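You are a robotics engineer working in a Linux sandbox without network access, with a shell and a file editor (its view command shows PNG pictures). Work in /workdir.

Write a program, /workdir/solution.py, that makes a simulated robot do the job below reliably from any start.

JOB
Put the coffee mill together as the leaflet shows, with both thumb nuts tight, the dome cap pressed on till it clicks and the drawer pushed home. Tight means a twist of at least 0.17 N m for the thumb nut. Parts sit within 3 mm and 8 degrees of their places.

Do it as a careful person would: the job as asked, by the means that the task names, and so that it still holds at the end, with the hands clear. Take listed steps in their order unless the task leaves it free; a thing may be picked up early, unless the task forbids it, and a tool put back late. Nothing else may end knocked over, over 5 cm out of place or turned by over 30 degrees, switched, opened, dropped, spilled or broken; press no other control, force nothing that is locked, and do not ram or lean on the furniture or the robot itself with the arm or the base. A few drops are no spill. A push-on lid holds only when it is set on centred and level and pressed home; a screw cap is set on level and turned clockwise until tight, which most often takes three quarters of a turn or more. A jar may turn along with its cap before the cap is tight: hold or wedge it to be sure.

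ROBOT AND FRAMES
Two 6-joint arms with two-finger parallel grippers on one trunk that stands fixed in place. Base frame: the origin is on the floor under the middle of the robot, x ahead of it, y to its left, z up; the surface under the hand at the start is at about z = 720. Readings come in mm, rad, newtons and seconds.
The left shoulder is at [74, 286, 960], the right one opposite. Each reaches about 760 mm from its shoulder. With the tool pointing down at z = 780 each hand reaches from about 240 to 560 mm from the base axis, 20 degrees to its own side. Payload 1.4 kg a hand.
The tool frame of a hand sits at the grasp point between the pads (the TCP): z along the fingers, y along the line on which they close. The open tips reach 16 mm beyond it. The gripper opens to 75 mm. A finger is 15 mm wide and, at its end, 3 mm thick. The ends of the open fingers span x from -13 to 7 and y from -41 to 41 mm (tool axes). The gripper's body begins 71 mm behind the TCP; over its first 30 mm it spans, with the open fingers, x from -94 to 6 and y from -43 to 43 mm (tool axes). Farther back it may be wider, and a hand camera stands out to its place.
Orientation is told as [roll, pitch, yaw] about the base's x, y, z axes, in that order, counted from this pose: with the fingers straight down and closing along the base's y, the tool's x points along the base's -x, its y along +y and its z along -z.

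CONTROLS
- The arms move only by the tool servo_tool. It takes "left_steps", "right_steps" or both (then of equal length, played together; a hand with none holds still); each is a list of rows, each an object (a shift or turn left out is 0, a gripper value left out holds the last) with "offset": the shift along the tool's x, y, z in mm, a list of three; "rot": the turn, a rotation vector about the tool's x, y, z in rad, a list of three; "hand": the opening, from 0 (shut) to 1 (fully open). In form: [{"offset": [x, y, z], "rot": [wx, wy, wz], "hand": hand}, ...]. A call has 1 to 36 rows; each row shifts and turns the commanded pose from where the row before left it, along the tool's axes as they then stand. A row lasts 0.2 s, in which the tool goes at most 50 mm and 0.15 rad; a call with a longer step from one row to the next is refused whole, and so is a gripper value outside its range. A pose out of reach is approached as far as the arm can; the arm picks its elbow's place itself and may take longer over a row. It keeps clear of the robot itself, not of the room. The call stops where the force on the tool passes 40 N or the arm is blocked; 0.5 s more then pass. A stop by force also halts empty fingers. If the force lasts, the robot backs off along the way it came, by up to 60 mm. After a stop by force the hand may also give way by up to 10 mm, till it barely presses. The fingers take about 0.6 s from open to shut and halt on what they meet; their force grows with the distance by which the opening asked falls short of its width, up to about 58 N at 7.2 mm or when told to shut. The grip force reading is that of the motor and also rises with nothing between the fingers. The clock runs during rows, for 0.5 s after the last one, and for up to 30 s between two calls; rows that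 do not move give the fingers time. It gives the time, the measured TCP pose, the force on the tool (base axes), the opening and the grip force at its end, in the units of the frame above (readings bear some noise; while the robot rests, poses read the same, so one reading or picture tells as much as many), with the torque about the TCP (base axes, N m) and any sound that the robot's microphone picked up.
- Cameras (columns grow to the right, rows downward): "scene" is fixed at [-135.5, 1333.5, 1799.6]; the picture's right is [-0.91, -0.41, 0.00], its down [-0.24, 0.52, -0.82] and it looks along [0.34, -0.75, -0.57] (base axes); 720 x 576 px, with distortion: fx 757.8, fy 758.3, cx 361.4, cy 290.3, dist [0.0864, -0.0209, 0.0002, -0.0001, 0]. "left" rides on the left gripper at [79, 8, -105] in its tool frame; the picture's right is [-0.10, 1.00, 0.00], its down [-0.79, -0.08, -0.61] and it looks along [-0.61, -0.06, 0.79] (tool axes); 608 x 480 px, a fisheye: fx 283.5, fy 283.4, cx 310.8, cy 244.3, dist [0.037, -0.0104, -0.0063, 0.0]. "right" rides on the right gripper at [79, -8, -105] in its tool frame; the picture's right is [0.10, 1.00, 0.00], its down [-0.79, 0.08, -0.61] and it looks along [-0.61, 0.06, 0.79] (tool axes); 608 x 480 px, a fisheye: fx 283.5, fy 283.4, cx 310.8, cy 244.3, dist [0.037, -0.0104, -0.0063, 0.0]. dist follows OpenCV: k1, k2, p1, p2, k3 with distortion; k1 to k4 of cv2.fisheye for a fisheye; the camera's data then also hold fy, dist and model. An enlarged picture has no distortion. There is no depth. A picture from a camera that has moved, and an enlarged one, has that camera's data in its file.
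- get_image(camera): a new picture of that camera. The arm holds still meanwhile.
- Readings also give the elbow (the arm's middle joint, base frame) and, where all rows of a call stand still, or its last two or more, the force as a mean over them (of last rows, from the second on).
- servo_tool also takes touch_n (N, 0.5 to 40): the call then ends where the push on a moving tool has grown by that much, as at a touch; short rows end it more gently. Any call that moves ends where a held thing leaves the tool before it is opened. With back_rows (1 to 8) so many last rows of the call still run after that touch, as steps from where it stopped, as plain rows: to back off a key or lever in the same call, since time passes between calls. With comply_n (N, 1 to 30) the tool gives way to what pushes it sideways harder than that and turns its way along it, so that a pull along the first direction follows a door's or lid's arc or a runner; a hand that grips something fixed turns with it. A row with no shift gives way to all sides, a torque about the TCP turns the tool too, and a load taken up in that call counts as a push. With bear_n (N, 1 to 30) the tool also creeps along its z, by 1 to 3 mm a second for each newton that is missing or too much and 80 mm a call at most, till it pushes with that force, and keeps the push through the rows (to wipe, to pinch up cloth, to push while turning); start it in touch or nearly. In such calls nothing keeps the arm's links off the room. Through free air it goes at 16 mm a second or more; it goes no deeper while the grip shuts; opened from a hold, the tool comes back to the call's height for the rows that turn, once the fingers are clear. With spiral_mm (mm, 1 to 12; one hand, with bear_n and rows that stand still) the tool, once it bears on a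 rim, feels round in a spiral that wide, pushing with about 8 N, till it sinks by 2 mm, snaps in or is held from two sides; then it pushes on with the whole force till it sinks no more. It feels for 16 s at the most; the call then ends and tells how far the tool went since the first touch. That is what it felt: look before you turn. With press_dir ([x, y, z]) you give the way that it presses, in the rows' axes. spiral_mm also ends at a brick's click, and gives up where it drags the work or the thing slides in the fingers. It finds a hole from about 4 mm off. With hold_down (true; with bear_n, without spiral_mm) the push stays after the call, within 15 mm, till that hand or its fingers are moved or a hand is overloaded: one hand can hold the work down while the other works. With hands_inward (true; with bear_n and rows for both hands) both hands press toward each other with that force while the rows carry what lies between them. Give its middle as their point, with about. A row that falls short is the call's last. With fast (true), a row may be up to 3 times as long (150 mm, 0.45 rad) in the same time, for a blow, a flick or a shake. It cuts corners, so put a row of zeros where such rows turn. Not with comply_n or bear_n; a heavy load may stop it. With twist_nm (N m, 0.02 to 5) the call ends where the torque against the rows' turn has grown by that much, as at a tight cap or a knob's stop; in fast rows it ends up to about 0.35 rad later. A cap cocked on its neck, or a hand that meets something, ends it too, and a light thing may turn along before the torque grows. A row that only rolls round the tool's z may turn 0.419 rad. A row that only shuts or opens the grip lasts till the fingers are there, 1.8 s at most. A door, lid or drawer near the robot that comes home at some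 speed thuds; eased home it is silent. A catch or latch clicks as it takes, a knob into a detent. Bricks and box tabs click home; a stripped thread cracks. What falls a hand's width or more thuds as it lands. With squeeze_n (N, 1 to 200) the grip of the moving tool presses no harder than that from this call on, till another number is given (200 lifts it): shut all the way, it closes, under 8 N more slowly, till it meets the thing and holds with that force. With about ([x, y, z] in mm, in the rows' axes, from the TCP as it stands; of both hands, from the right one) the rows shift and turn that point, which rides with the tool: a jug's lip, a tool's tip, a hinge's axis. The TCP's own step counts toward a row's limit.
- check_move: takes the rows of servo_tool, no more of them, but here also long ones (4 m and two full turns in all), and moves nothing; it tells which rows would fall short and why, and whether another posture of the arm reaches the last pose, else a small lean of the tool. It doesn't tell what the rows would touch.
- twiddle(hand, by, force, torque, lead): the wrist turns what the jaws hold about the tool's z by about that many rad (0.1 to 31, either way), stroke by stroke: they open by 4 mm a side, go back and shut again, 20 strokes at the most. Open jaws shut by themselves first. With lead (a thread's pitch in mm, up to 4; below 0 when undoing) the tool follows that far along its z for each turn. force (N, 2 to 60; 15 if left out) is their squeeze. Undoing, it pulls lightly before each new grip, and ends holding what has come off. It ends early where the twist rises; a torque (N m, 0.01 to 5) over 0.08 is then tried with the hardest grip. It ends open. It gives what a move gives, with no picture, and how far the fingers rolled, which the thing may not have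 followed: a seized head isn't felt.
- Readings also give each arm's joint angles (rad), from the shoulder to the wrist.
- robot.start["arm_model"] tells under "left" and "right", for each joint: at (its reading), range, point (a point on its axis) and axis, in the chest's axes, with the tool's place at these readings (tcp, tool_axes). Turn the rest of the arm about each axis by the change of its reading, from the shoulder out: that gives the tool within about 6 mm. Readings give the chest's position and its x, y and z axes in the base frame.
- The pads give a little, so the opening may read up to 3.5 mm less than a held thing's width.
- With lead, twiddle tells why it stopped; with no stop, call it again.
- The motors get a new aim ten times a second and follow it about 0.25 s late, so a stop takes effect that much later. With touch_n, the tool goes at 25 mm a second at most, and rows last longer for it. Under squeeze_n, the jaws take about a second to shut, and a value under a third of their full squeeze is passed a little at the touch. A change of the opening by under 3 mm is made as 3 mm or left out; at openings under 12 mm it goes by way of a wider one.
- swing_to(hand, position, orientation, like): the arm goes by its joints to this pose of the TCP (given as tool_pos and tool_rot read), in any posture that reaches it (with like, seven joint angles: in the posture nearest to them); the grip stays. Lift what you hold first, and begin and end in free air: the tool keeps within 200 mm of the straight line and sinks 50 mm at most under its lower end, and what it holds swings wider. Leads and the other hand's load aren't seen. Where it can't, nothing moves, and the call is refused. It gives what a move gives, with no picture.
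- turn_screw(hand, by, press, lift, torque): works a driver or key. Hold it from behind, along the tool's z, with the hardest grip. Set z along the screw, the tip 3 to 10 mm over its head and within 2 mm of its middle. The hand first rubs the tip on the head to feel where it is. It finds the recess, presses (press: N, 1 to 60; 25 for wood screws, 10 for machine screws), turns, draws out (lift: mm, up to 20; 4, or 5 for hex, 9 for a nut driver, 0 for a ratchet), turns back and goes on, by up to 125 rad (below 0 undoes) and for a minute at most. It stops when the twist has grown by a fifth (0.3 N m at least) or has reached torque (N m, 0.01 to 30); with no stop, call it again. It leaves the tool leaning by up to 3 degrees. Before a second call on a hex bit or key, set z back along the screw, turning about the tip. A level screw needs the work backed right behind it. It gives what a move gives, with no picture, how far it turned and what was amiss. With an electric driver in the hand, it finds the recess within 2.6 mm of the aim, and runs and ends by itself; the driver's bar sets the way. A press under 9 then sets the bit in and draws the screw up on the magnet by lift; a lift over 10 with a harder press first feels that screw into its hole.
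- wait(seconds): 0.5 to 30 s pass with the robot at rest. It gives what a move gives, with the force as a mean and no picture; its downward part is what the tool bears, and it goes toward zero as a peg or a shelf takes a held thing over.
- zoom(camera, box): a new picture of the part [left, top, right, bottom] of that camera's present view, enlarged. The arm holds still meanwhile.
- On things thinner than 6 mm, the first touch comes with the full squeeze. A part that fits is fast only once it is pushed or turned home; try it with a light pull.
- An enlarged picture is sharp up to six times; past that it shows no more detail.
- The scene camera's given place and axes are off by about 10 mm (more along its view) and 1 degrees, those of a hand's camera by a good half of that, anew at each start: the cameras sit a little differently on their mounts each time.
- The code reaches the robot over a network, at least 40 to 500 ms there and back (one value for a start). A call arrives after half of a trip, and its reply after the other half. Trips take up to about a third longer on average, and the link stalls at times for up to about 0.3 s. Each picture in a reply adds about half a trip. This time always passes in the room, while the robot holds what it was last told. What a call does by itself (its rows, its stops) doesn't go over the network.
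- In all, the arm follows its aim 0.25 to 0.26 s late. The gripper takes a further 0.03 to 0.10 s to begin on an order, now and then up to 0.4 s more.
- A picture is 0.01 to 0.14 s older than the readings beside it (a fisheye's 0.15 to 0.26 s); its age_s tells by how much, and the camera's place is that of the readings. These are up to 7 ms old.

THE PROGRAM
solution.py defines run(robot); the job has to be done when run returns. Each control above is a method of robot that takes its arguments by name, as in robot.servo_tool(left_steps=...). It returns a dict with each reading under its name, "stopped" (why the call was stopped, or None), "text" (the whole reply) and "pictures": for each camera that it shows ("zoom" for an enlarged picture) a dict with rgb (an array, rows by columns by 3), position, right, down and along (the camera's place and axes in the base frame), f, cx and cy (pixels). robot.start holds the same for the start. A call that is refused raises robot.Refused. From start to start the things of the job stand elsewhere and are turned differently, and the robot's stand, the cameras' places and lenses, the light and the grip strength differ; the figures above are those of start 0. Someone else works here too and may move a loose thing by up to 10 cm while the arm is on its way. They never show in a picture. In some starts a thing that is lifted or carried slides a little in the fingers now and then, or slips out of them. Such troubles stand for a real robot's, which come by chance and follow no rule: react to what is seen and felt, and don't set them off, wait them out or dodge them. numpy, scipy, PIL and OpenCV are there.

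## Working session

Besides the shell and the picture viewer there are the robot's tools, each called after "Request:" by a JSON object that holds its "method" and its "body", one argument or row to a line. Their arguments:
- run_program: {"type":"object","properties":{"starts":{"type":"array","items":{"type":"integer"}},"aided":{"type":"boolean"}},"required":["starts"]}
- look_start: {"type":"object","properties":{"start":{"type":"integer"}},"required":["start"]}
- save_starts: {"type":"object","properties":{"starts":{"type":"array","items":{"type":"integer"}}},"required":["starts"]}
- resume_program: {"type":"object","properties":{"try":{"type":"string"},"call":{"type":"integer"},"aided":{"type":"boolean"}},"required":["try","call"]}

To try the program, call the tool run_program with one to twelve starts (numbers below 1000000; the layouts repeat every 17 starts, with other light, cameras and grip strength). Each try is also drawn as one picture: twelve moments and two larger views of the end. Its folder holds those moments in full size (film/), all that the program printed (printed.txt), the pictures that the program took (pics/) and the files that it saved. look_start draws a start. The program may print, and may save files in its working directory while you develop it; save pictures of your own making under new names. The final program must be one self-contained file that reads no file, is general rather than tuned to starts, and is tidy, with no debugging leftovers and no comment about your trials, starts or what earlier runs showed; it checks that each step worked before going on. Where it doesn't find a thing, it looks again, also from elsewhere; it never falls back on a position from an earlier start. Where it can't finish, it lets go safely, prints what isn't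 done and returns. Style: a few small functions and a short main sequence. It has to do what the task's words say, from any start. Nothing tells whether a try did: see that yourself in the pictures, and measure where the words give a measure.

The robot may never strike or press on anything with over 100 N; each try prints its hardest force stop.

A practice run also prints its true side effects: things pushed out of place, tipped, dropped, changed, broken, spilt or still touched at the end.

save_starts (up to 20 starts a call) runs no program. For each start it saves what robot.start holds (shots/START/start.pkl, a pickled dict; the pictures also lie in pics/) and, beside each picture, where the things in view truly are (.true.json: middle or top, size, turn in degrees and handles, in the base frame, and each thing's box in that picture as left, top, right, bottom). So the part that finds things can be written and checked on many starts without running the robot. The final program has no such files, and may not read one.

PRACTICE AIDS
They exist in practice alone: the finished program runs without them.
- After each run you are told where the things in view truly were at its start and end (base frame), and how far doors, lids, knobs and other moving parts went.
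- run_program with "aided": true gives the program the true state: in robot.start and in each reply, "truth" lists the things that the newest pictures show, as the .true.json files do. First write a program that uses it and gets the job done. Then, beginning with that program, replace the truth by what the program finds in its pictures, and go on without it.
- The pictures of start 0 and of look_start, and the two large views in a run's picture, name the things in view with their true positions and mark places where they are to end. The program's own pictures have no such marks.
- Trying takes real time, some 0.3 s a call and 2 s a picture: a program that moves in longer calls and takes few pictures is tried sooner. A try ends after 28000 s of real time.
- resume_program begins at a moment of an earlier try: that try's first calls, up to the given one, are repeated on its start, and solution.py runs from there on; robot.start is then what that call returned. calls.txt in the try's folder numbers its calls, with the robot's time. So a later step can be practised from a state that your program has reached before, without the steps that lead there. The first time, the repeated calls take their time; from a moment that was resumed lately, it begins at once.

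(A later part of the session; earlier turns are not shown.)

```bash
cd /workdir && cat src/a_geo.py src/d_arm.py src/e_plan.py
```

```text
"""Puts the coffee mill together. Lengths are in mm and angles in rad.

Poses are given in the bench frame: its origin is the middle of the case's top, x points away
from the drawer's opening and z up.
"""
import copy
from collections import namedtuple

import cv2
import numpy as np
from scipy.optimize import least_squares
from scipy.spatial.transform import Rotation

inv = np.linalg.inv
X, Y, Z = np.eye(3)
DOWN = np.diag([-1., 1., -1.])
RNG = np.random.default_rng(0)


class Trouble(Exception):
    """A step that did not work out."""


class Moved(Trouble):
    """A part that is not where it was thought to be."""

    def __init__(self, part):
        super().__init__(f'the {part.name} is not where it was')
        self.part = part


# ---------------------------------------------------------------- geometry

def length(v):
    return np.linalg.norm(v, axis=-1)


def unit(v):
    return v / (length(v)[..., None] + 1e-12)


def turn(v):
    v = np.asarray(v, float)
    return Rotation.from_rotvec(v.reshape(-1, 3)).as_matrix().reshape(v.shape + (3,))


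def pose(p=(0, 0, 0), R=np.eye(3)):
    T = np.zeros(np.broadcast_shapes(np.shape(p)[:-1], np.shape(R)[:-2]) + (4, 4))
    T[..., :3, :3], T[..., :3, 3], T[..., 3, 3] = R, p, 1
    return T


def spin(axis, angle):
    return pose(R=turn(np.multiply.outer(angle, axis)))


def lifted(T, height):
    return pose(np.multiply.outer(height, Z)) @ T


def turned(T, angle, centre):
    """T turned about the vertical through centre."""
    return pose(centre) @ spin(Z, angle) @ pose(-centre) @ T


def tool(p, yaw=0., tilt=0.):
    """A tool pose whose fingers lean from straight down toward the heading yaw."""
    return pose(p) @ spin(Z, yaw) @ spin(Y, -np.asarray(tilt)) @ pose(R=DOWN)


def apply(T, P):
    return P @ np.swapaxes(T[..., :3, :3], -1, -2) + (T[..., None, :3, 3] if np.ndim(P) > 1 else T[..., :3, 3])


def nudge(T, d):
    return pose(T[:3, 3] + d[:3], turn(d[3:]) @ T[:3, :3])


def diff(T, T0):
    """The shift and rotation vector that nudge T0 to T."""
    return np.r_[T[:3, 3] - T0[:3, 3], Rotation.from_matrix(T[:3, :3] @ T0[:3, :3].T).as_rotvec()]


def lean(T):
    return np.arccos(np.clip(T[..., 2, 2], -1, 1))


def heading(T):
    return np.arctan2(T[..., 1, 0] - T[..., 0, 1], T[..., 0, 0] + T[..., 1, 1])


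def circle(count):
    return np.arange(count) * 2 * np.pi / count


# ---------------------------------------------------------------- arm kinematics

SHOULDER, UPPER, FORE, WRIST = 20, 264, 252.3, 74
TCP = pose([-43.5, 0, -166.6], DOWN)
LIMITS = np.array([[-2., 2.], [-1.53, 2.05], [.3, 2.6], [-4.43, -1.37], [-1.4, 1.4], [-2.05, 2.05]])


def forward(q):
    """The tool pose for joint angles q, from the arm's foot axis at shoulder height."""
    links = [(0 * Z, Z), (SHOULDER * X, Y), (UPPER * Z, Y), (FORE * Z, Y), (-WRIST * Z, X), (0 * Z, Z)]
    T = np.eye(4)
    for k, (link, axis) in enumerate(links):
        T = T @ pose(link) @ spin(axis, q[..., k])
    return T @ TCP


def joints(T):
    """The inverse of forward. The elbow's angle is 0 where T is out of reach."""
    W = T @ inv(TCP)
    x, y, z = np.moveaxis(W[..., :3, 3], -1, 0)
    swivel = np.arctan2(y, x)
    M = spin(Z, -swivel) @ W
    pitch = np.arctan2(M[..., 0, 2], M[..., 2, 2])
    r, z = np.hypot(x, y) - SHOULDER + WRIST * np.sin(pitch), z + WRIST * np.cos(pitch)
    elbow = np.arccos(np.clip((r * r + z * z - UPPER ** 2 - FORE ** 2) / (2 * UPPER * FORE), -1, 1))
    shoulder = np.arctan2(r, z) - np.arctan2(FORE * np.sin(elbow), UPPER + FORE * np.cos(elbow))
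    return np.stack([swivel, shoulder, elbow, pitch - shoulder - elbow,
                     np.arcsin(np.clip(-M[..., 1, 2], -1, 1)), np.arctan2(M[..., 1, 0], M[..., 1, 1])], -1)


# ---------------------------------------------------------------- the arms

OPEN, FIRM = 75., 200
STIFFNESS = np.array([80, 80, 80, 10, 10, 10]) * 1e3
EVERY, LEVEL = np.ones(6), np.array([1, 1, 0, 1, 1, 1])
ERROR_SIZES = np.r_[np.full(6, .04), 300, 300, 10, np.full(3, .01)]


def camera_place(picture):
    return pose(picture['position'], np.c_[picture['right'], picture['down'], picture['along']])


def between(A, B, step, angle=.1):
    """Poses along the straight way from A to B."""
    d = diff(B, A)
    count = int(max(1, np.ceil(length(d[:3]) / step), np.ceil(length(d[3:]) / angle)))
    return np.array([nudge(A, d * k / count) for k in range(1, count + 1)])


def lead(q, force):
    """How far the soft joints have to be commanded beyond q for the tool to exert that force."""
    shifts = forward(q[..., None, :] + 1e-5 * np.eye(6))[..., :3, 3] - forward(q)[..., None, :3, 3]
    return (shifts * force[..., None, :]).sum(-1) / 1e-5 / STIFFNESS


class Arm:
    """One arm with its camera. It learns its joint offsets, its foot's place and its camera's turn from the bench."""

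    def __init__(self, robot, side):
        self.robot, self.side, self.reply = robot, side, dict(robot.start)
        self.sign = 1 if side == 'left' else -1
        self.foot = np.array([60, 300 * self.sign, 960.])
        self.errors = np.r_[np.zeros(6), self.foot - [550, 0, 805], np.zeros(3)]
        self.expected = self.errors.copy()
        picture = robot.start['pictures'][side]
        self.lens = inv(self.raw()) @ camera_place(picture)
        self.fisheye = View(picture, np.eye(4))
        self.sightings = []
        self.reset()
        self.lost = False

    def reset(self):
        """aim is what the motors were told, goal what was meant by it: they differ by the bias and the force's lead."""
        self.aim, self.goal, self.lost = self.raw(), joints(pose(-self.foot) @ self.raw()), True
        self.force, self.bias, self.applied = np.zeros(3), np.zeros(6), np.zeros(9)

    def call(self, name, **arguments):
        reply = getattr(self.robot, name)(**arguments)
        self.reply.update(reply)
        return reply

    def read(self, name):
        return np.array(self.reply[f'{self.side}_{name}'], float)

    def raw(self):
        return pose(self.read('tool_pos'), Rotation.from_euler('xyz', self.read('tool_rot')).as_matrix() @ DOWN)

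    def gap(self):
        return float(self.read('finger_gap'))

    def angles(self):
        return joints(pose(-self.foot) @ self.raw()) + self.errors[:6]

    def forward(self, q):
        return pose(self.errors[6:9]) @ forward(q)

    def joints(self, T):
        return joints(pose(-self.errors[6:9]) @ T)

    def room(self, T):
        """How far each joint is from its limits at T."""
        q = self.joints(T) - self.errors[:6]
        return np.minimum(q - LIMITS[:, 0], LIMITS[:, 1] - q)

    def reaches(self, T):
        return self.room(T).min(-1) > 0

    def pose(self):
        return self.forward(self.angles())

    def camera(self):
        """The camera's place in the tool frame."""
        return pose(R=turn(self.errors[9:])) @ self.lens

    def body(self):
        return Shape(fingers(self.gap()), 50), self.pose()

    def aimed(self):
        return self.forward(self.goal + self.errors[:6])

    def play(self, poses, gap=None, **options):
        """Commands the poses, one row each. Gives why it stopped early, if it did."""
        extras = np.linspace(self.applied, np.r_[self.force, self.bias], len(poses) + 1)[1:]
        q = self.joints(np.array([nudge(T, extra[3:]) for T, extra in zip(poses, extras)]))
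        aims = [self.aim, *(pose(self.foot) @ forward(q + lead(q, extras[:, :3]) - self.errors[:6]))]
        aims = np.concatenate([[self.aim], *(between(A, B, 48, .145) for A, B in zip(aims, aims[1:]))])
        steps = [diff(step, np.eye(4)) for step in inv(aims[:-1]) @ aims[1:]]
        rows = [{'offset': d[:3].tolist(), 'rot': d[3:].tolist()} for d in steps]
        if gap is not None:
            rows[0]['hand'] = float(np.clip(gap / OPEN, 0, 1))
        for k in range(0, len(rows), 36):
            stopped = self.servo(rows[k:k + 36], **options)
            if stopped:
                return stopped
        self.aim, self.goal, self.applied = aims[-1], self.joints(poses[-1]) - self.errors[:6], extras[-1]

    def servo(self, rows, **options):
        stopped = self.call('servo_tool', **{self.side + '_steps': rows}, **options)['stopped']
        if stopped:
            self.reset()
        return stopped

    def go(self, *poses, step=10, gap=None):
        """Commands straight lines through the poses."""
        corners = [self.aimed(), *poses]
        if self.play(np.concatenate([between(A, B, step) for A, B in zip(corners, corners[1:])]), gap):
            raise Trouble('the hand met something')

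    def trim(self, axes=EVERY):
        """Adds what the soft joints left of the last move to the bias, along those axes."""
        self.bias = self.bias + .75 * np.multiply(axes, diff(self.aimed(), self.pose()))

    def settle(self, T, within=.8, tries=5, height=None):
        """Goes straight to T and trims till it is within so much of it, and within height of its height."""
        height = height or 1.6 * within
        for k in range(tries + 1):
            error = diff(T, self.pose())
            level = abs(error[2]) < height
            if level and length(error[:2]) < within and length(error[3:]) < .015 * max(1, within):
                return True
            if k == tries or length(self.bias[:3]) > 25:
                return False
            if length(diff(T, self.aimed())[:3]) < 4:
                self.trim(LEVEL if level else EVERY)
            self.go(T, step=np.clip(length(error[:3]) / 3, 3, 12))

    def relax(self):
        """Stops pressing."""
        self.force, self.bias = np.zeros(3), np.clip(self.bias, -3, 3) * LEVEL
        self.go(self.pose())

    def resync(self):
        """A stop leaves the commanded pose unknown. A swing on the spot, in free air, sets it anew."""
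        T = self.aim
        angles = Rotation.from_matrix(T[:3, :3] @ DOWN).as_euler('xyz')
        self.call('swing_to', hand=self.side, position=T[:3, 3].tolist(), orientation=angles.tolist(),
                  like=[*self.read('joint angles').tolist()])
        self.lost = False

    def grip(self, gap, squeeze=FIRM):
        self.servo([{'hand': float(np.clip(gap / OPEN, 0, 1))}], squeeze_n=squeeze)

    def look(self, centre=None, radius=0):
        """The whole fisheye picture, or an enlarged one of a ball round centre."""
        place = self.pose() @ self.camera()
        if centre is None:
            reply = self.call('get_image', camera=self.side)
        else:
            wide = self.fisheye.moved(place)
            half = max(75, radius * wide.focus / length(centre - place[:3, 3]))
            middle = np.clip(wide.project(centre), half, wide.size - half)
            corners = np.clip([middle - half, middle + half], 0, wide.size)
            reply = self.call('zoom', camera=self.side, box=corners.ravel().astype(int).tolist())
        return View(list(reply['pictures'].values())[0], self.pose() @ self.camera())

    def calibrate_camera(self):
        """Finds how the camera sits on the hand from pictures of the fingers."""
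        sights = []
        for gap in (25, OPEN):
            self.grip(gap)
            view = self.look(self.pose()[:3, 3], 62).moved(inv(self.pose()))
            sights.append((view, Shape(fingers(self.gap()), 2), ()))
        sigma = (7, 5, 8, .01, .01, .01)
        starts = [T for view, shape, _ in sights for T, _ in search(view, shape, [np.eye(4)], sigma, (), 4, 20000)]
        T, score = max((refine(sights, T, sigma, np.eye(4), (18, 12, 6, 4)) for T in starts), key=lambda r: r[1])
        if score > .55:
            self.lens = inv(T) @ self.lens
        return score > .55

    def find_bench(self, covers=()):
        """Looks at the bench and corrects the arm's idea of where it is."""
        view = self.look()
        guesses, sigma = [np.eye(4)], (4, 4, 4, .015, .015, .015)
        if len(self.sightings) < 3:
            sigma = (20, 20, 12, .04, .04, .05)
        if not self.sightings:
            guesses = [pose([x, y, 0]) for x in range(-100, 101, 40) for y in range(-140, 141, 40)]
        T, score = fit(view, BENCH, guesses, sigma, [self.body(), *covers], 6, 6000 * len(guesses[:8]))
        if score > .55:
            self.learn(inv(T) @ view.place)
        return score > .55

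    def learn(self, camera):
        self.sightings.append((joints(pose(-self.foot) @ self.raw()), camera))
        q, cameras = map(np.array, zip(*self.sightings))

        def misfits(e):
            D = pose(e[6:9]) @ forward(q + e[:6]) @ pose(R=turn(e[9:])) @ self.lens @ inv(cameras)
            return np.c_[D[:, :3, 3] / 1.2, Rotation.from_matrix(D[:, :3, :3]).as_rotvec() / .005]

        self.errors = least_squares(lambda e: np.r_[misfits(e).ravel(), (e - self.expected) / ERROR_SIZES],
                                    self.errors, loss='soft_l1', f_scale=2, x_scale=np.minimum(ERROR_SIZES, 10)).x
        return length(misfits(self.errors)[:, :3]) * 1.2


# ---------------------------------------------------------------- planning

CELL, CORNER, CELLS = 2., np.array([-640., -760.]), (500, 760)
MARGINS, CROWDING = (1.5, 4, 8, 14), np.array([np.inf, 2, 1, .4])
SLACK, LOOSE = 12, 6
FINGER_POINTS = surface(fingers(0), 6)
FINGER_POINTS = np.r_[FINGER_POINTS[FINGER_POINTS[:, 2] > -24], surface(fingers(0), 12)]
PALM_POINTS = surface([box(-101, 11, -48, 48, -100, -67), rod(36, -190, -100, (-43.5, 0, 0))], 16)
CAMERA_POINTS = surface([box(-14, 14, -14, 14, -27, 2)], 14)
CASE_POINTS = surface(CASE, 1.5)


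def hand_points(gap, camera=None):
    """Points on the hand and its camera, in the tool frame, each with the height it has to keep clear."""
    points = np.r_[FINGER_POINTS + np.outer(np.where(FINGER_POINTS[:, 1] < 0, -gap / 2, gap / 2), Y), PALM_POINTS]
    if camera is not None:
        housing = apply(camera, CAMERA_POINTS)
        points = np.r_[points, housing, np.linspace(housing.mean(0), [0, 0, -140], 10)]
    return points, .6 + .06 * np.maximum(0, length(points - 16 * Z) - gap / 2 - 15)


def cells(P):
    return tuple(np.moveaxis(np.clip(((P[..., :2] - CORNER) / CELL + .5).astype(int), 0, np.array(CELLS) - 1), -1, 0))


def disc(radius):
    k = np.arange(-int(radius + .5), int(radius + .5) + 1)
    return (np.hypot(k[:, None], k) <= radius + .3).astype(np.uint8)


def cell_places():
    return np.moveaxis(np.indices(CELLS), 0, -1) * CELL + CORNER


def within(P, edges):
    return (P[..., 0] >= edges[0]) & (P[..., 0] <= edges[1]) & (P[..., 1] >= edges[2]) & (P[..., 1] <= edges[3])


def ground(P):
    """The height of the bare bench under P."""
    return np.where(within(P, BOARD_EDGES), BOARD, TABLE)


def grounded(part, T):
    """T, raised or lowered until the part touches the bare bench."""
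    P = apply(T, part.points)
    return lifted(T, (ground(P) - P[:, 2]).max())


class Terrain:
    """The height of everything on the bench, widened by each of the margins."""

    def __init__(self, heights, points):
        self.heights = heights.astype(np.float32)
        np.maximum.at(self.heights, cells(points), points[:, 2])
        self.widened = np.stack([cv2.dilate(self.heights, disc(m / CELL)) for m in MARGINS], -1)

    def crowding(self, T, points, clear):
        """A cost for each pose by how near the points come to anything: infinite where they hit."""
        costs = [np.zeros(0)]
        for some in np.array_split(T, 1 + len(T) // 500):
            P = apply(some, points)
            near = (self.widened[cells(P)] > (P[..., 2] - clear)[..., None]).any(1)
            costs.append(np.where(near, CROWDING, 0).sum(1))
        return np.concatenate(costs)


def strain(arm, T):
    """A cost for each tool pose by how far it leans and how near the joints are to their limits."""
    room, tilt = arm.room(T), np.pi - lean(T)
    cost = 12 * (np.maximum(0, .4 - room) ** 2).sum(-1) + 3 * np.maximum(0, tilt - .35) ** 2
    return np.where((room.min(-1) > 0) & (tilt < 1.25), cost, np.inf)


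def effort(arm, terrain, T, gaps, start):
    """The cost of having the hand at each of the poses T, opened by gaps, when it comes from start."""
    cost, gaps = strain(arm, T) + strain(arm, start), np.broadcast_to(gaps, T.shape[:-2])
    for gap in np.unique(gaps):
        i = np.isfinite(cost) & (gaps == gap)
        cost[i] += terrain.crowding(T[i], *hand_points(gap, arm.camera()))
    return cost


def route(arm, terrain, T, gap, load):
    """A free way to T in three legs of tool poses: up, across and down. The load is points that ride with the tool."""
    points, clear = hand_points(gap, arm.camera())
    points, clear = np.r_[points, load], np.r_[clear, np.zeros(len(load))]
    start, ways = arm.pose(), []
    for height in range(-60, 221, 20):
        stops = arm.joints(np.array([start, *(drawn_in(arm, lifted(E, max(0, height - E[2, 3]))) for E in (start, T)), T]))
        legs = [arm.forward(np.linspace(a, b, 2 + int(np.abs(b - a) @ [40, 40, 28, 16, 16, 12]))[1:])
                for a, b in zip(stops, stops[1:])]
        cost = np.minimum(terrain.crowding(legs[1], points, clear + 20), 30).sum() + .01 * height
        ways.append((cost, legs))
        if cost < 2.5:
            break
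    return min(ways, key=lambda entry: entry[0])[1]


def drawn_in(arm, T):
    """T, moved toward the shoulder as far as it takes to reach it."""
    options = pose(np.outer(np.arange(0, 200, 8), unit((arm.errors[6:9] - T[:3, 3]) * [1, 1, 0]))) @ T
    return options[np.argmax(arm.reaches(options))]


def paced(way, start):
    """Thins a dense way out to rows that speed up and slow down gently."""
    way = np.r_[[start], way]
    steps = np.array([diff(B, A) for A, B in zip(way, way[1:])])
    total = np.r_[0, np.cumsum(np.maximum(length(steps[:, :3]) / 44, length(steps[:, 3:]) / .135) + 1e-6)]
    count = int(total[-1]) + 4
    speeds = np.minimum(1, np.minimum(np.arange(1, count + 1), np.arange(count, 0, -1)) / 3)
    marks = np.interp(np.cumsum(speeds) / speeds.sum() * total[-1], total, np.arange(len(way)))
    return [nudge(way[k], steps[k] * (mark - k)) for mark, k in zip(marks, np.minimum(marks.astype(int), len(steps) - 1))]
```

```bash
cd /workdir && cat src/b_shapes.py src/c_vision.py
```

```text
# ---------------------------------------------------------------- shapes
# A solid is a stack of rings of points, as an array (ring, point, xyz).

def lathe(profile, at=np.eye(4), sides=32):
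    a, k = circle(sides), 1 + (np.pi / sides) ** 2 / 2
    return apply(at, np.array([np.c_[r * k * np.cos(a), r * k * np.sin(a), np.full(sides, z)] for r, z in profile]))


def frame(profile, at=(0, 0, 0)):
    return np.array([[(x, y, z), (-x, y, z), (-x, -y, z), (x, -y, z)] for x, y, z in profile], float) + at


def box(x0, x1, y0, y1, z0, z1):
    x, y = (x1 - x0) / 2, (y1 - y0) / 2
    return frame([(0, 0, z0), (x, y, z0), (x, y, z1), (0, 0, z1)], (x0 + x, y0 + y, 0))


def rod(r, z0, z1, at):
    return lathe([(0, z0), (r, z0), (r, z1), (0, z1)], pose(at), 20)


def tube(inner, outer, z0, z1):
    return lathe([(inner, z0), (outer, z0), (outer, z1), (inner, z1), (inner, z0)])


def surface(solids, step):
    """Points all over the solids, about step apart."""
    points = []
    for g in solids:
        h = np.roll(g, -1, 1)
        for a, b, c, d in np.stack([g[:-1], h[:-1], g[1:], h[1:]], 2).reshape(-1, 4, 3):
            s = np.linspace(0, 1, 2 + int(max(length(b - a), length(d - c)) / step))[:, None]
            t = np.linspace(0, 1, 2 + int(max(length(c - a), length(d - b)) / step))[:, None, None]
            points.append(((1 - t) * (a + s * (b - a)) + t * (c + s * (d - c))).reshape(-1, 3))
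    points = np.concatenate(points)
    return points[np.unique(np.round(points / step * 1.3), axis=0, return_index=True)[1]]


class Shape:
    """Triangles that hide things, and points along the edges that may show in a picture."""

    def __init__(self, solids, step, least=25):
        self.solids, self.step, self.least = solids, step, least
        triangles, edges = [], []
        for g in solids:
            h = np.roll(g, -1, 1)
            n = unit(np.cross(h[1:] - g[:-1], g[1:] - h[:-1]))
            triangles += [np.stack([g[:-1], h[:-1], h[1:]], 2), np.stack([g[:-1], h[1:], g[1:]], 2)]
            edges += [np.stack([g[1:-1], h[1:-1], n[:-1], n[1:]], 2), np.stack([g[:-1], g[1:], n, np.roll(n, 1, 1)], 2)]
            if np.allclose(g[0], g[-1]):
                edges.append(np.stack([g[0], h[0], n[-1], n[0]], 1))
        self.triangles = np.concatenate([t.reshape(-1, 3, 3) for t in triangles])
        edges = np.concatenate([e.reshape(-1, 4, 3) for e in edges])
        span = edges[:, 1] - edges[:, 0]
        bent = (length(span) > 1e-6) & ((edges[:, 2] * edges[:, 3]).sum(1) < .9999)
        counts = np.maximum(1, np.round(length(span) / step)).astype(int) * bent
        i = np.repeat(np.arange(len(edges)), counts)
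        along = (np.arange(len(i)) - (np.cumsum(counts) - counts)[i] + .5) / counts[i]
        self.points = edges[i, 0] + along[:, None] * span[i]
        self.tangents, self.normals = unit(span[i]), edges[i, 2:]
        self.weights = np.minimum(1, length(span[i]) / counts[i] / step)
        self.sharp = (self.normals[:, 0] * self.normals[:, 1]).sum(1) < .8

    def hides(self, T, eye, P):
        corners = apply(T, self.triangles) - eye
        corners = corners[np.linalg.det(corners) < -1e-3]
        if not len(corners) or not len(P):
            return np.zeros(len(P), bool)
        mix = inv(corners).transpose(2, 0, 1).reshape(-1, 3).astype(np.float32) @ (P - eye).T.astype(np.float32)
        mix = mix.reshape(3, len(corners), -1)
        return ((mix.min(0) > 0) & (mix.sum(0) > 1 + .6 / length(P - eye))).any(0)


TABLE, BOARD = -85.3, -73.3
BOARD_EDGES = (-145, 75, -355, 355)
STUDS = np.array([[54.15, -54.15, 0.], [-54.15, 54.15, 0.]])
FRONT = spin(Y, -np.pi / 2)
CASE = [frame([(0, 0, -17.6), (67.5, 67.5, -17.6), (67.5, 67.5, 0), (23.1, 23.1, 0), (23.1, 23.1, -17.4), (0, 0, -17.4)]),
        box(-67.25, 67.25, -67.25, 67.25, BOARD, -66.6), box(-52.3, 52.7, -54.3, 54.3, -66.6, -17.6),
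        apply(pose([-52.4, 0, -45.15]) @ FRONT, frame([(21.47, 43.8, 0), (21.45, 43.78, 0), (21.45, 43.78, -.3)])),
        box(-67.8, -67.5, -21.1, 21.1, -15, -2.9), lathe([(3, -17.4), (3, .8), (1.5, 2.3), (0, 2.3)], sides=16),
        *[lathe([(2.85, 0), (2.85, 16.2), (1.85, 17.2), (0, 17.2)], pose(stud), 16) for stud in STUDS]]
BENCH = Shape(CASE + [box(*BOARD_EDGES, TABLE, BOARD)], 4, least=150)


def fingers(gap):
    sections = [(-69, -98, 8, 4.8, 28.5), (-62.6, -77, 8, 4.8, 27.4), (-12.3, -29, 6.7, .6, 7.6),
                (15.2, -5.4, 6.5, 0, 2.8), (16, -4.4, 5.7, .7, .8)]
    g = np.array([[(x1, y1, z), (x0, y1, z), (x0, y0, z), (x1, y0, z)] for z, x0, x1, y0, y1 in sections]) + gap / 2 * Y
    g = np.r_[g[:1] * 0 + g[0].mean(0), g, g[-1:] * 0 + g[-1].mean(0)]
    return [g, (g * [1, -1, 1])[:, ::-1]]


PALM = [box(-98, 8, -45, 45, -100, -69), rod(32, -200, -100, (-43.5, 0, 0))]


# ---------------------------------------------------------------- fitting shapes to pictures

FAINT = .065


class View:
    """A picture and the place of the camera that took it."""

    def __init__(self, picture, place):
        self.rgb, self.place, self.cache = picture['rgb'], place, {}
        self.focus, self.centre = picture['f'], np.array([picture['cx'], picture['cy']])
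        self.fisheye = picture['dist'] if picture.get('model') == 'fisheye' else None
        self.size = np.array(self.rgb.shape[1::-1])
        log = np.log(self.rgb.astype(np.float32) + 60)
        self.tones = cv2.GaussianBlur(2 * log - log.mean(2, keepdims=True), (0, 0), .9)

    def moved(self, T):
        view = copy.copy(self)
        view.place = T @ self.place
        return view

    def project(self, P):
        c = (P - self.place[:3, 3]) @ self.place[:3, :3]
        if self.fisheye is None:
            return c[..., :2] / np.maximum(c[..., 2:], 1e-3) * self.focus + self.centre
        a = np.arctan2(length(c[..., :2]), c[..., 2])[..., None]
        a = a * np.polyval([*self.fisheye[::-1], 1], np.minimum(a, 1.4) ** 2)
        return unit(c[..., :2]) * a * self.focus + self.centre

    def holds(self, u, border=3):
        return ((u > border) & (u < self.size - border)).all(-1)

    def contour(self, shape, T, others=()):
        """The shape's edge points that show: their indices, places, pixels and normals in the picture."""
        eye = self.place[:3, 3]
        front = ((apply(inv(T), eye) - shape.points)[:, None] * shape.normals).sum(2) > 0
        i = np.flatnonzero((front[:, 0] != front[:, 1]) | (shape.sharp & front[:, 0]))
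        i = i[self.holds(self.project(apply(T, shape.points[i])))]
        for other, place in [*others, (shape, T)]:
            i = i[~other.hides(place, eye, apply(T, shape.points[i]))]
        P = apply(T, shape.points[i])
        u = self.project(P)
        return i, P, u, unit(self.project(P + .1 * shape.tangents[i] @ T[:3, :3].T) - u)[:, ::-1] * [1, -1]

    def flow(self, P, centre):
        """How the pixels of P move with each shift, and with each turn about centre."""
        moves = [.01 * d + 0 * P for d in np.eye(3)] + [1e-4 * np.cross(d, P - centre) for d in np.eye(3)]
        return (self.project(P + np.array(moves)) - self.project(P)) / np.repeat([.01, 1e-4], 3)[:, None, None]

    def edges_across(self, u, normals, reach):
        """Offsets and strengths of the picture's edges along the normals at u."""
        step = max(1, reach / 12)
        offsets = np.arange(-14, 15) * step
        line = u[:, None] + offsets[:, None] * normals[:, None]
        tones = 0
        for side in (-2, 0, 2):
            q = (line + side * step * normals[:, None, ::-1] * [1, -1]).astype(np.float32)
            tones = tones + cv2.remap(self.tones, q, None, cv2.INTER_LINEAR, borderMode=cv2.BORDER_REPLICATE) / 3
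        slope = length(tones[:, 2:] - tones[:, :-2])
        a, b, c = slope[:, :-2], slope[:, 1:-1], slope[:, 2:]
        peak = np.clip(.5 * (a - c) / np.minimum(a - 2 * b + c, -1e-6), -.5, .5)
        return offsets[2:-2] + step * peak, b * ((b > a) & (b >= c))

    def edge_maps(self, cell):
        """For eight directions, how near each cell of the picture is to an edge of that direction."""
        if not self.cache:
            gx, gy = (cv2.Sobel(self.tones, cv2.CV_32F, k, 1 - k) / 4 for k in (1, 0))
            xx, xy, yy = (gx * gx).sum(2), (gx * gy).sum(2), (gy * gy).sum(2)
            power = xx + yy + 1e-9
            self.cache[0] = [(np.maximum(0, (np.cos(a) * (xx - yy) + 2 * np.sin(a) * xy) / power) ** 3
                              * power / (power + (1.5 * FAINT) ** 2)).astype(np.float32) for a in circle(8)]
        if cell not in self.cache:
            maps = np.array([cv2.GaussianBlur(cv2.dilate(m, np.ones((cell + 1, cell + 1)))[::cell, ::cell], (0, 0), .8)
                             for m in self.cache[0]])
            maps -= .6 * maps.mean(0)
            maps[:, [0, -1]] = maps[:, :, [0, -1]] = .05
            self.cache[cell] = maps
        return self.cache[cell]


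def nearest_edge(offsets, strengths, expected, width):
    merit = strengths ** 3 / (strengths ** 3 + FAINT ** 3) * (1 + .3 * np.log1p(strengths / FAINT))
    merit = merit / (1 + ((offsets - expected[:, None]) / width) ** 2) ** 2
    best = np.arange(len(merit)), merit.argmax(1)
    return offsets[best], merit[best]


def refine(sights, T, sigma, prior=None, reaches=(12, 6, 4)):
    """Pulls T onto the edges in sights, a list of (view, shape, others). Gives T and the share of edges met."""
    prior, stiffness, score = T if prior is None else prior, np.diag(1 / np.square(sigma)), 0
    for reach in reaches:
        rows = []
        for view, shape, others in sights:
            i, P, u, normals = view.contour(shape, T, others)
            if len(i) >= 5:
                rows.append(((view.flow(P, T[:3, 3]) * normals).sum(2).T, shape.weights[i],
                             *view.edges_across(u, normals, reach)))
        if not rows:
            return T, 0
        J, weights, offsets, strengths = map(np.concatenate, zip(*rows))
        d = np.zeros(6)
        for width in reach * np.array([.8, .6, .45, .35, .25]):
            y, w = nearest_edge(offsets, strengths, J @ d, width)
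            w = w * weights / width ** 2
            d = np.linalg.solve(J.T * w @ J + stiffness, J.T * w @ y - stiffness @ diff(T, prior))
        T = nudge(T, d)
        met = nearest_edge(offsets, np.minimum(strengths, 2 * FAINT), J @ d, 2.5)[1] / 1.18
        score = met @ weights / max(weights.sum(), shape.least)
    return T, score


def search(view, shape, guesses, sigma, others, keep, count):
    """The most promising poses round the guesses, each with the guess it came from."""
    outlines = []
    for T in guesses:
        i, P, u, normals = view.contour(shape, T, others)
        if len(i) >= 10:
            total = np.cumsum(shape.weights[i])
            k = np.searchsorted(total, np.linspace(0, total[-1], 122)[1:-1])
            flow = view.flow(P[k], T[:3, 3]) * np.array(sigma)[:, None, None]
            direction = np.round(np.arctan2(normals[k, 1], normals[k, 0]) / np.pi * 8).astype(int) % 8
            outlines.append((T, u[k], flow.astype(np.float32), direction))
    if not outlines:
        return []
    spread = np.median(length(outlines[0][2]), axis=1) + 1e-6
    first = int(np.clip(2 ** np.round(np.log2(spread.max() / 5)), 2, 16))
    seeds, width, count = [(k, np.zeros(6)) for k in range(len(outlines))], 1, max(300, count // len(outlines))
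    for cell in (first, max(2, first // 2), max(2, first // 4)):
        maps, found = view.edge_maps(cell), []
        for k, seed in seeds:
            _, u, flow, direction = outlines[k]
            z = np.r_[[seed], seed + width * RNG.standard_normal((count, 6))].astype(np.float32)
            q = np.clip(((u + np.tensordot(z, flow, 1)) / cell + .5).astype(int), 0, np.array(maps.shape[:0:-1]) - 1)
            merit = maps[direction, q[..., 1], q[..., 0]].mean(1) - .002 * (z * z).sum(1)
            found += [(merit[j], k, z[j]) for j in np.argsort(-merit)[:40]]
        seeds = []
        for _, k, z in sorted(found, key=lambda entry: -entry[0]):
            if len(seeds) < 16 and all(k != k1 or length(np.tensordot(z - z1, outlines[k][2], 1)).mean() > 1.5 * cell
                                       for k1, z1 in seeds):
                seeds.append((k, z))
        width, count = np.minimum(.6, .8 * cell / spread), 250
    return [(nudge(outlines[k][0], z * sigma), outlines[k][0]) for k, z in seeds[:keep]]


def fit(view, shape, guesses, sigma, others=(), keep=4, count=4000):
    """The pose within about sigma of one of the guesses that matches the view best, and its score."""
    results = [refine([(view, shape, others)], T, sigma, guess)
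               for T, guess in search(view, shape, guesses, sigma, others, keep, count)]
    return max(results, key=lambda result: result[1], default=(guesses[0], 0))
```

```bash
cd /workdir && cat src/f_parts.py src/g_work.py
```

```text
# ---------------------------------------------------------------- the parts

def pad_spots(tilt, height):
    """Places on the pads for the middle of a band of that height: by how low the fingertips come, or fixed."""
    tip = np.interp(tilt, [-.5, 0, .5, .85], [-5, .5, 3.5, 6.5])
    drop = max((6.5 - tip) * np.sin(tilt), (-5.4 - tip) * np.sin(tilt))
    up = np.array([-np.sin(tilt), 0, -np.cos(tilt)])
    return [[tip, 0, 16] + (height / 2 - drop - level) * up for level in (-6, -2, 1.5, 3.5)] + [(-1, 0, 12), (-3, 0, 8)]


def hold(centre, height, width, headings=circle(24), flaw=0., floor=-99):
    """Grasps (tool poses in the part's frame) on an upright band of a part, with their widths and flaws.

    The fingertips stay above floor.
    """
    tilts = np.radians(np.arange(-144, 145, 6))
    spots = np.array([pad_spots(tilt, height) for tilt in tilts])
    G = (tool(centre, np.reshape(headings, (-1, 1, 1)), tilts[:, None]) @ pose(-spots)).reshape(-1, 4, 4)
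    x, _, z = np.moveaxis(apply(inv(G), centre + np.outer(np.linspace(-.5, .5, 7) * height, Z)), -1, 0)
    inside = np.minimum.reduce([6.5 - x, 16 - z, .76 * (x + 5.4) + .65 * (15.2 - z)])
    cover = np.clip(inside / 3 + .2, 0, 1).mean(1)
    good = (cover > .3) & (apply(G, np.array([[6.5, 0, 15.6], [-5.4, 0, 15.6]]))[..., 2].min(1) > floor)
    return G[good], np.full(good.sum(), width), flaw + 5 * (1 - cover[good])


class Part:
    """A loose part. Its pose is kept in the frame of its carrier: a hand, the mill or (None) the bench.

    holds: the ways to take it; seat: its pose in the mill, which it also fits after each of so many turns;
    rolls: the turns about its x axis in which it may lie; halts: heights over the seat at which it is
    lined up; fall: how far it may drop into the seat; twist: how far it is turned to and fro to find the way in.
    """
    entry = 0

    def __init__(self, name, solids, holds, seat, turns, rolls, halts, weight=.4, fall=0, twist=0.):
        self.name, self.turns, self.halts, self.weight, self.fall, self.twist = name, turns, halts, weight, fall, twist
        self.points = surface(solids, 1.5)
        self.middle = (self.points.min(0) + self.points.max(0)) / 2
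        self.radius = length(self.points - self.middle).max()
        self.shape = Shape(solids, np.clip(self.radius / 25, 1, 3))
        self.grasps, self.widths, self.flaws = map(np.concatenate, zip(*holds))
        self.seats, self.rests = seat @ spin(Z, circle(turns)), spin(X, np.radians(rolls))
        self.seat, self.local, self.carrier, self.last_seen = seat, None, None, None
        self.evidence = self.width = 0

    @property
    def pose(self):
        return self.local if self.carrier is None else self.carrier.pose() @ self.local

    @pose.setter
    def pose(self, T):
        self.local = T if self.carrier is None else inv(self.carrier.pose()) @ T

    def hand_to(self, carrier):
        T, self.carrier = self.pose, carrier
        self.pose = T

    def forget(self):
        self.last_seen, self.local, self.carrier, self.evidence = self.centre(), None, None, 0

    def centre(self):
        return apply(self.pose, self.middle)

    def like(self, T, model):
        """Among the poses that look the same as T, the one nearest to the model."""
        angle = heading(inv(model) @ T)
        step = 2 * np.pi / self.turns
        return T @ spin(Z, -angle if self.turns >= 24 else -step * np.round(angle / step))

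    def shut_out(self, place):
        """An infinite cost for the grasps whose open hand cannot come straight down over the part at that place."""
        R = pose(R=place[:3, :3])
        alone, cost = Terrain(np.full(CELLS, -1e3), apply(R, self.points)), np.full(len(self.grasps), np.inf)
        for width in np.unique(self.widths):
            i = np.flatnonzero((self.widths == width) & (lean(R @ self.grasps) > 1.7))
            cost[i[np.isfinite(alone.crowding(R @ self.grasps[i], hand_points(width + SLACK)[0], 0))]] = 0
        return cost

    def way_in(self, seats):
        """The part's poses at the start and at the end of its way into the seats."""
        return lifted(seats, self.halts[0]), lifted(seats, self.fall + self.entry / 2)

    def way_out(self):
        """The shift, in the axes of the case, that takes the part clear of its seat."""
        return (self.halts[0] + 12) * Z

    def goal(self, shop, height):
        """The pose that the part should have at that height over its seat."""
        return shop.mill.pose() @ lifted(self.seat, height)

    def miss(self, shop):
        """The shift and turn from the seat to where the part is, in the axes of the case."""
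        to_case = inv(shop.mill.pose())
        goal = to_case @ self.goal(shop, 0)
        return diff(self.like(to_case @ self.pose, goal), goal) * [1, 1, 1, 1, 1, self.turns < 12]

    def is_in(self, shop):
        miss = self.miss(shop)
        return length(miss[:2]) < 4.5 and -4 < miss[2] < self.entry + 3 and length(miss[3:]) < .13

    def put_in(self, shop, arm):
        lower_in(shop, arm)

    def finish(self, shop):
        pass


class Drawer(Part):
    def way_in(self, seats):
        return pose([-116, 0, 30]) @ seats, pose([-74, 0, 0]) @ seats

    def way_out(self):
        return -60 * X

    def is_in(self, shop):
        miss = self.miss(shop)
        return -80 < miss[0] < 5 and abs(miss[1]) < 8 and abs(miss[2]) < 9 and length(miss[3:]) < .2

    def put_in(self, shop, arm):
        slide_in(shop, arm)

    def finish(self, shop):
        push_home(shop, self)


class Hopper(Part):
    def goal(self, shop, height):
        return shop.mill.pose() @ pose(shop.spindle_offset() * (height > 40)) @ lifted(self.seat, height)


class Nut(Part):
    entry = 7.5

    def finish(self, shop):
        tighten(shop, self)


class OnSpindle(Part):
    def goal(self, shop, height):
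        return shop.mill.pose() @ pose(shop.spindle_offset()) @ lifted(self.seat, height)


class Crank(OnSpindle):
    def goal(self, shop, height):
        spindle = shop.part('spindle')
        return super().goal(shop, height) @ spin(Z, heading(spindle.like(spindle.local, np.eye(4))))


class Cap(OnSpindle):
    entry = 4

    def put_in(self, shop, arm):
        lower_in(shop, arm)
        press_on(shop, arm)


def make_parts():
    """The parts in the order of the leaflet."""
    drawer = [frame([(0, 0, .4), (46.1, 42.2, .4), (46.1, 42.2, 37.2), (42.5, 38.6, 37.2), (42.5, 38.6, 4.3), (0, 0, 4.3)], (46.1, 0, 0)),
              box(-7, 0, -48, 48, 0, 43.4),
              lathe([(3.9, 0), (3.9, 7), (8.8, 9), (8.8, 16.3), (7.2, 19.3), (0, 19.3)], pose([-7, 0, 23.8]) @ FRONT, 20)]
    burr = [frame([(11, 11, 0), (22, 22, 0), (22, 22, 17.6), (21.9, 21.9, 17.6), (11, 11, 17.6)]),
            lathe([(21.5, 17.6), (21.1, 17.6), (21.1, 28.1), (16.5, 28.1), (16.5, 17.6)])]
    spindle = [lathe([(0, 0), (14.6, 0), (14.6, 6.8), (6.8, 24.1), (4.9, 24.1), (4.9, 62.1), (0, 62.1)]),
               box(-3.3, 3.3, -3.3, 3.3, 62.1, 81.8), lathe([(2.9, 81.8), (2.9, 87.5), (2.4, 89), (1.5, 90), (0, 90)], sides=20)]
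    hopper = [box(-65, 65, -65, 65, 0, 2.25), box(-6.4, 6.4, -36, 36, 34, 38.4), tube(6.2, 10.8, 34, 52.5),
              lathe([(27, 2.25), (31, 11), (36.8, 22.7), (40.1, 39.7), (36.4, 39.7), (33.8, 22.7), (25, 2.25)]),
              *[lathe([(4.1, 2.3), (4, 2.3), (4, 0)], pose(s), 20) for s in STUDS]]
    nut = [lathe([(3.05, 0), (7, 0), (7, 4), (12.2, 4), (12.35, 5.5), (12.35, 12.5), (12.2, 14), (3.05, 14), (3.05, 0)])]
    lobes = 16 - .74 * np.cos(12 * circle(72))
    collar = [lathe([(4.7, 0), (lobes, 0), (lobes, 9.1), (4.7, 9.1), (4.7, 0)], sides=72)]
    knob = [(5.1, 3.7), (5.6, 10), (8.8, 14), (11.4, 17.6), (12, 22), (11.8, 26), (10.4, 29.1), (7.6, 31), (4, 31.8), (0, 32)]
    crank = [frame([(3.9, 3.9, 0), (8.9, 8.9, 0), (8.9, 8.9, 10.9), (3.9, 3.9, 10.9), (3.9, 3.9, 0)]),
             box(8.9, 79.7, -5.8, 5.8, .1, 3.8), lathe(knob, pose(73 * X), 24)]
    cap = [lathe([(3, 8), (3, 0), (8, 0), *((8 * np.cos(a), 11.5 + 6 * np.sin(a)) for a in circle(24)[:7])])]
    two, four = circle(2), circle(4)
    return [
        Drawer('drawer', drawer, [*(hold((22, y, 29), 14, 3.6, two) for y in (-40.4, 40.4)), hold((-3.5, 0, 37), 12, 7, two + np.pi / 2)],
               pose([-52.4, 0, -66.8]), 1, [0, 90, -90, 180], [30], weight=1),
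        Part('bush', [tube(3.6, 8, 0, 10)], [hold((0, 0, 5), 10, 16)], pose(-17.4 * Z), 24, [0, 90], [24], weight=0, fall=7),
        Part('burr', burr, [hold((0, 0, 23), 10, 42, floor=19), hold((0, 0, 12), 11, 44, four, 1)],
             pose(-17.4 * Z), 4, [0, 90, 180], [24], weight=2, fall=2, twist=.03),
        Part('spindle', spindle, [hold((0, 0, 48), 16, 9.8), hold((0, 0, 72), 16, 7, four, .5)], pose(-7.4 * Z), 4, [0, 98], [23], weight=.8),
        Hopper('hopper', hopper, [hold((0, 0, 46), 13, 22, floor=40)], pose(1.2 * Z), 2, [0], [90, 54, 22], weight=3.5, twist=.015),
        *[Nut('nut', nut, [hold((0, 0, 9), 10, 25)], pose(stud + 4 * Z), 24, [0, 90, 180], [18]) for stud in STUDS],
        OnSpindle('collar', collar, [hold((0, 0, 4.5), 9, 33)], pose(55 * Z), 12, [0, 90], [34]),
        Crank('crank', crank, [hold((0, 0, 6), 10, 18, two), hold((0, 0, 8), 6, 18, two + np.pi / 2, 1, floor=4.5), hold((73, 0, 22), 9, 24, flaw=4)],
              pose(64 * Z) @ spin(Z, -np.pi / 2), 1, [0, 80, -80], [25], weight=.7, twist=.12),
        Cap('cap', cap, [hold((0, 0, 6.5), 9, 16)], pose(75 * Z), 24, [0, 90, 180], [14], weight=0)]


# ---------------------------------------------------------------- the bench and what is on it

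SEEN = .6
NEAR, ABOUT = np.array([2, 2, 2, .03, .03, .04]), np.array([5, 5, 4, .08, .08, .1])


class Mill:
    """The case, which carries the parts that are in place."""

    def __init__(self):
        self.place, self.shape, self.lost = np.eye(4), Shape(CASE, 50), False

    def pose(self):
        return self.place


class Workshop:
    """The two arms and what is known of the bench."""

    def __init__(self, robot):
        self.arms = [Arm(robot, 'right'), Arm(robot, 'left')]
        self.parts, self.mill = make_parts(), Mill()
        self.heights = ground(cell_places())

    def part(self, name):
        return next(p for p in self.parts if p.name == name)

    def held(self, arm):
        return next((p for p in self.parts if p.carrier is arm), None)

    def known(self, without=None):
        return [p for p in self.parts if p.local is not None and p is not without]

    def spindle_offset(self):
        """How far the tip of the spindle leans off the middle of the case."""
        return apply(self.part('spindle').local, 88 * Z) * [1, 1, 0]

    def terrain(self, without=None):
        things = [apply(p.pose, p.points) for p in self.known(without) if p.carrier not in self.arms]
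        x = cell_places()[..., 0]
        heights = np.select([x < self.arms[0].errors[6] + 105, x > 140], [95, 190], self.heights)
        return Terrain(heights, np.concatenate([apply(self.mill.pose(), CASE_POINTS), *things]))

    def covers(self, arm, without=None):
        """The things that may hide others."""
        return [arm.body(), (self.mill.shape, self.mill.pose()), *((p.shape, p.pose) for p in self.known(without))]

    def travel(self, arm, T, gap=None):
        """Moves the hand to T, over whatever is in the way, once the other hand is parked."""
        for other in self.arms:
            if other is not arm:
                self.park(other)
        self.steer(arm, T, gap)

    def park(self, arm):
        T = tool(arm.errors[6:9] + [250, 150 * arm.sign, 50], .5 * arm.sign, .3)
        if length(diff(T, arm.pose())[:3]) > 30:
            self.steer(arm, T, None)

    def steer(self, arm, T, gap):
        part = self.held(arm)
        load = np.zeros((0, 3)) if part is None else apply(part.local, part.points[::1 + len(part.points) // 300])
        up, across, down = route(arm, self.terrain(), T, max(arm.gap(), gap or 0), load)
        arm.settle(up[-1], 6)
        if arm.lost:
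            arm.resync()
        arm.bias = np.zeros(6)
        if arm.play(paced(across, arm.aimed()) + paced(down, across[-1]) * (len(down) > 1), gap):
            raise Trouble('the hand was stopped on its way')

    def see_mill(self, arm, wide=False):
        """Looks where the case stands now: near where it stood, or all round."""
        mounted = [p for p in self.parts if p.carrier is self.mill]
        shape = Shape(CASE + [apply(p.local, g) for p in mounted for g in p.shape.solids], 3, least=100)
        others = [arm.body(), *((p.shape, p.pose) for p in self.known() if p not in mounted)]
        view = arm.look()
        T, score = fit(view, shape, [self.mill.pose()], (5, 5, 2, .01, .01, .04), others, 3)
        if wide and score < .7:
            guesses = [self.mill.pose() @ pose([x, y, 0]) @ spin(Z, yaw) for x in (-80, 0, 80) for y in (-80, 0, 80) for yaw in (-.4, 0, .4)]
            T, score = max((T, score), fit(view, shape, guesses, (30, 30, 2, .01, .01, .15), others, 8, 150000), key=lambda r: r[1])
        note(view, shape, T, others, 'mill', score, np.eye(4))  # DEV
        self.mill.lost = score < .55
        if self.mill.lost:
            raise Trouble('the case is not where it was')
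        self.mill.place = T

    def see(self, arm, part, sigmas=(NEAR, ABOUT), view=None):
        """Looks closely at the part and corrects its pose. Gives whether it was there."""
        view = view or arm.look(part.centre(), part.radius + 15)
        for sigma in sigmas:
            T, score = fit(view, part.shape, [part.pose], sigma, self.covers(arm, part))
            note(view, part.shape, T, self.covers(arm, part), part.name, score, part.pose, self)  # DEV
            if score > SEEN:
                part.pose = part.like(T, part.pose)
                return True
        return False

    def see_held(self, arm):
        """Looks how the part lies in the hand, and how the spindle under it stands."""
        part, spindle = self.held(arm), self.part('spindle')
        view = arm.look(part.centre(), part.radius + 22)
        if arm.gap() < part.width - 4 - part.width / 10 or not self.see(arm, part, view=view):
            raise Trouble(f'the {part.name} has slipped')
        if isinstance(part, OnSpindle) and length(part.miss(self)[:3]) < 60:
            guesses = spindle.pose @ spin(Z, np.arange(-2, 4) * np.pi / 12)
            T, score = fit(view, spindle.shape, guesses, (.3, .3, .6, .012, .012, .1), self.covers(arm, spindle))
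            note(view, spindle.shape, T, self.covers(arm, spindle), 'spindle', score, spindle.pose, self)  # DEV
            if score > SEEN:
                spindle.pose = T
```

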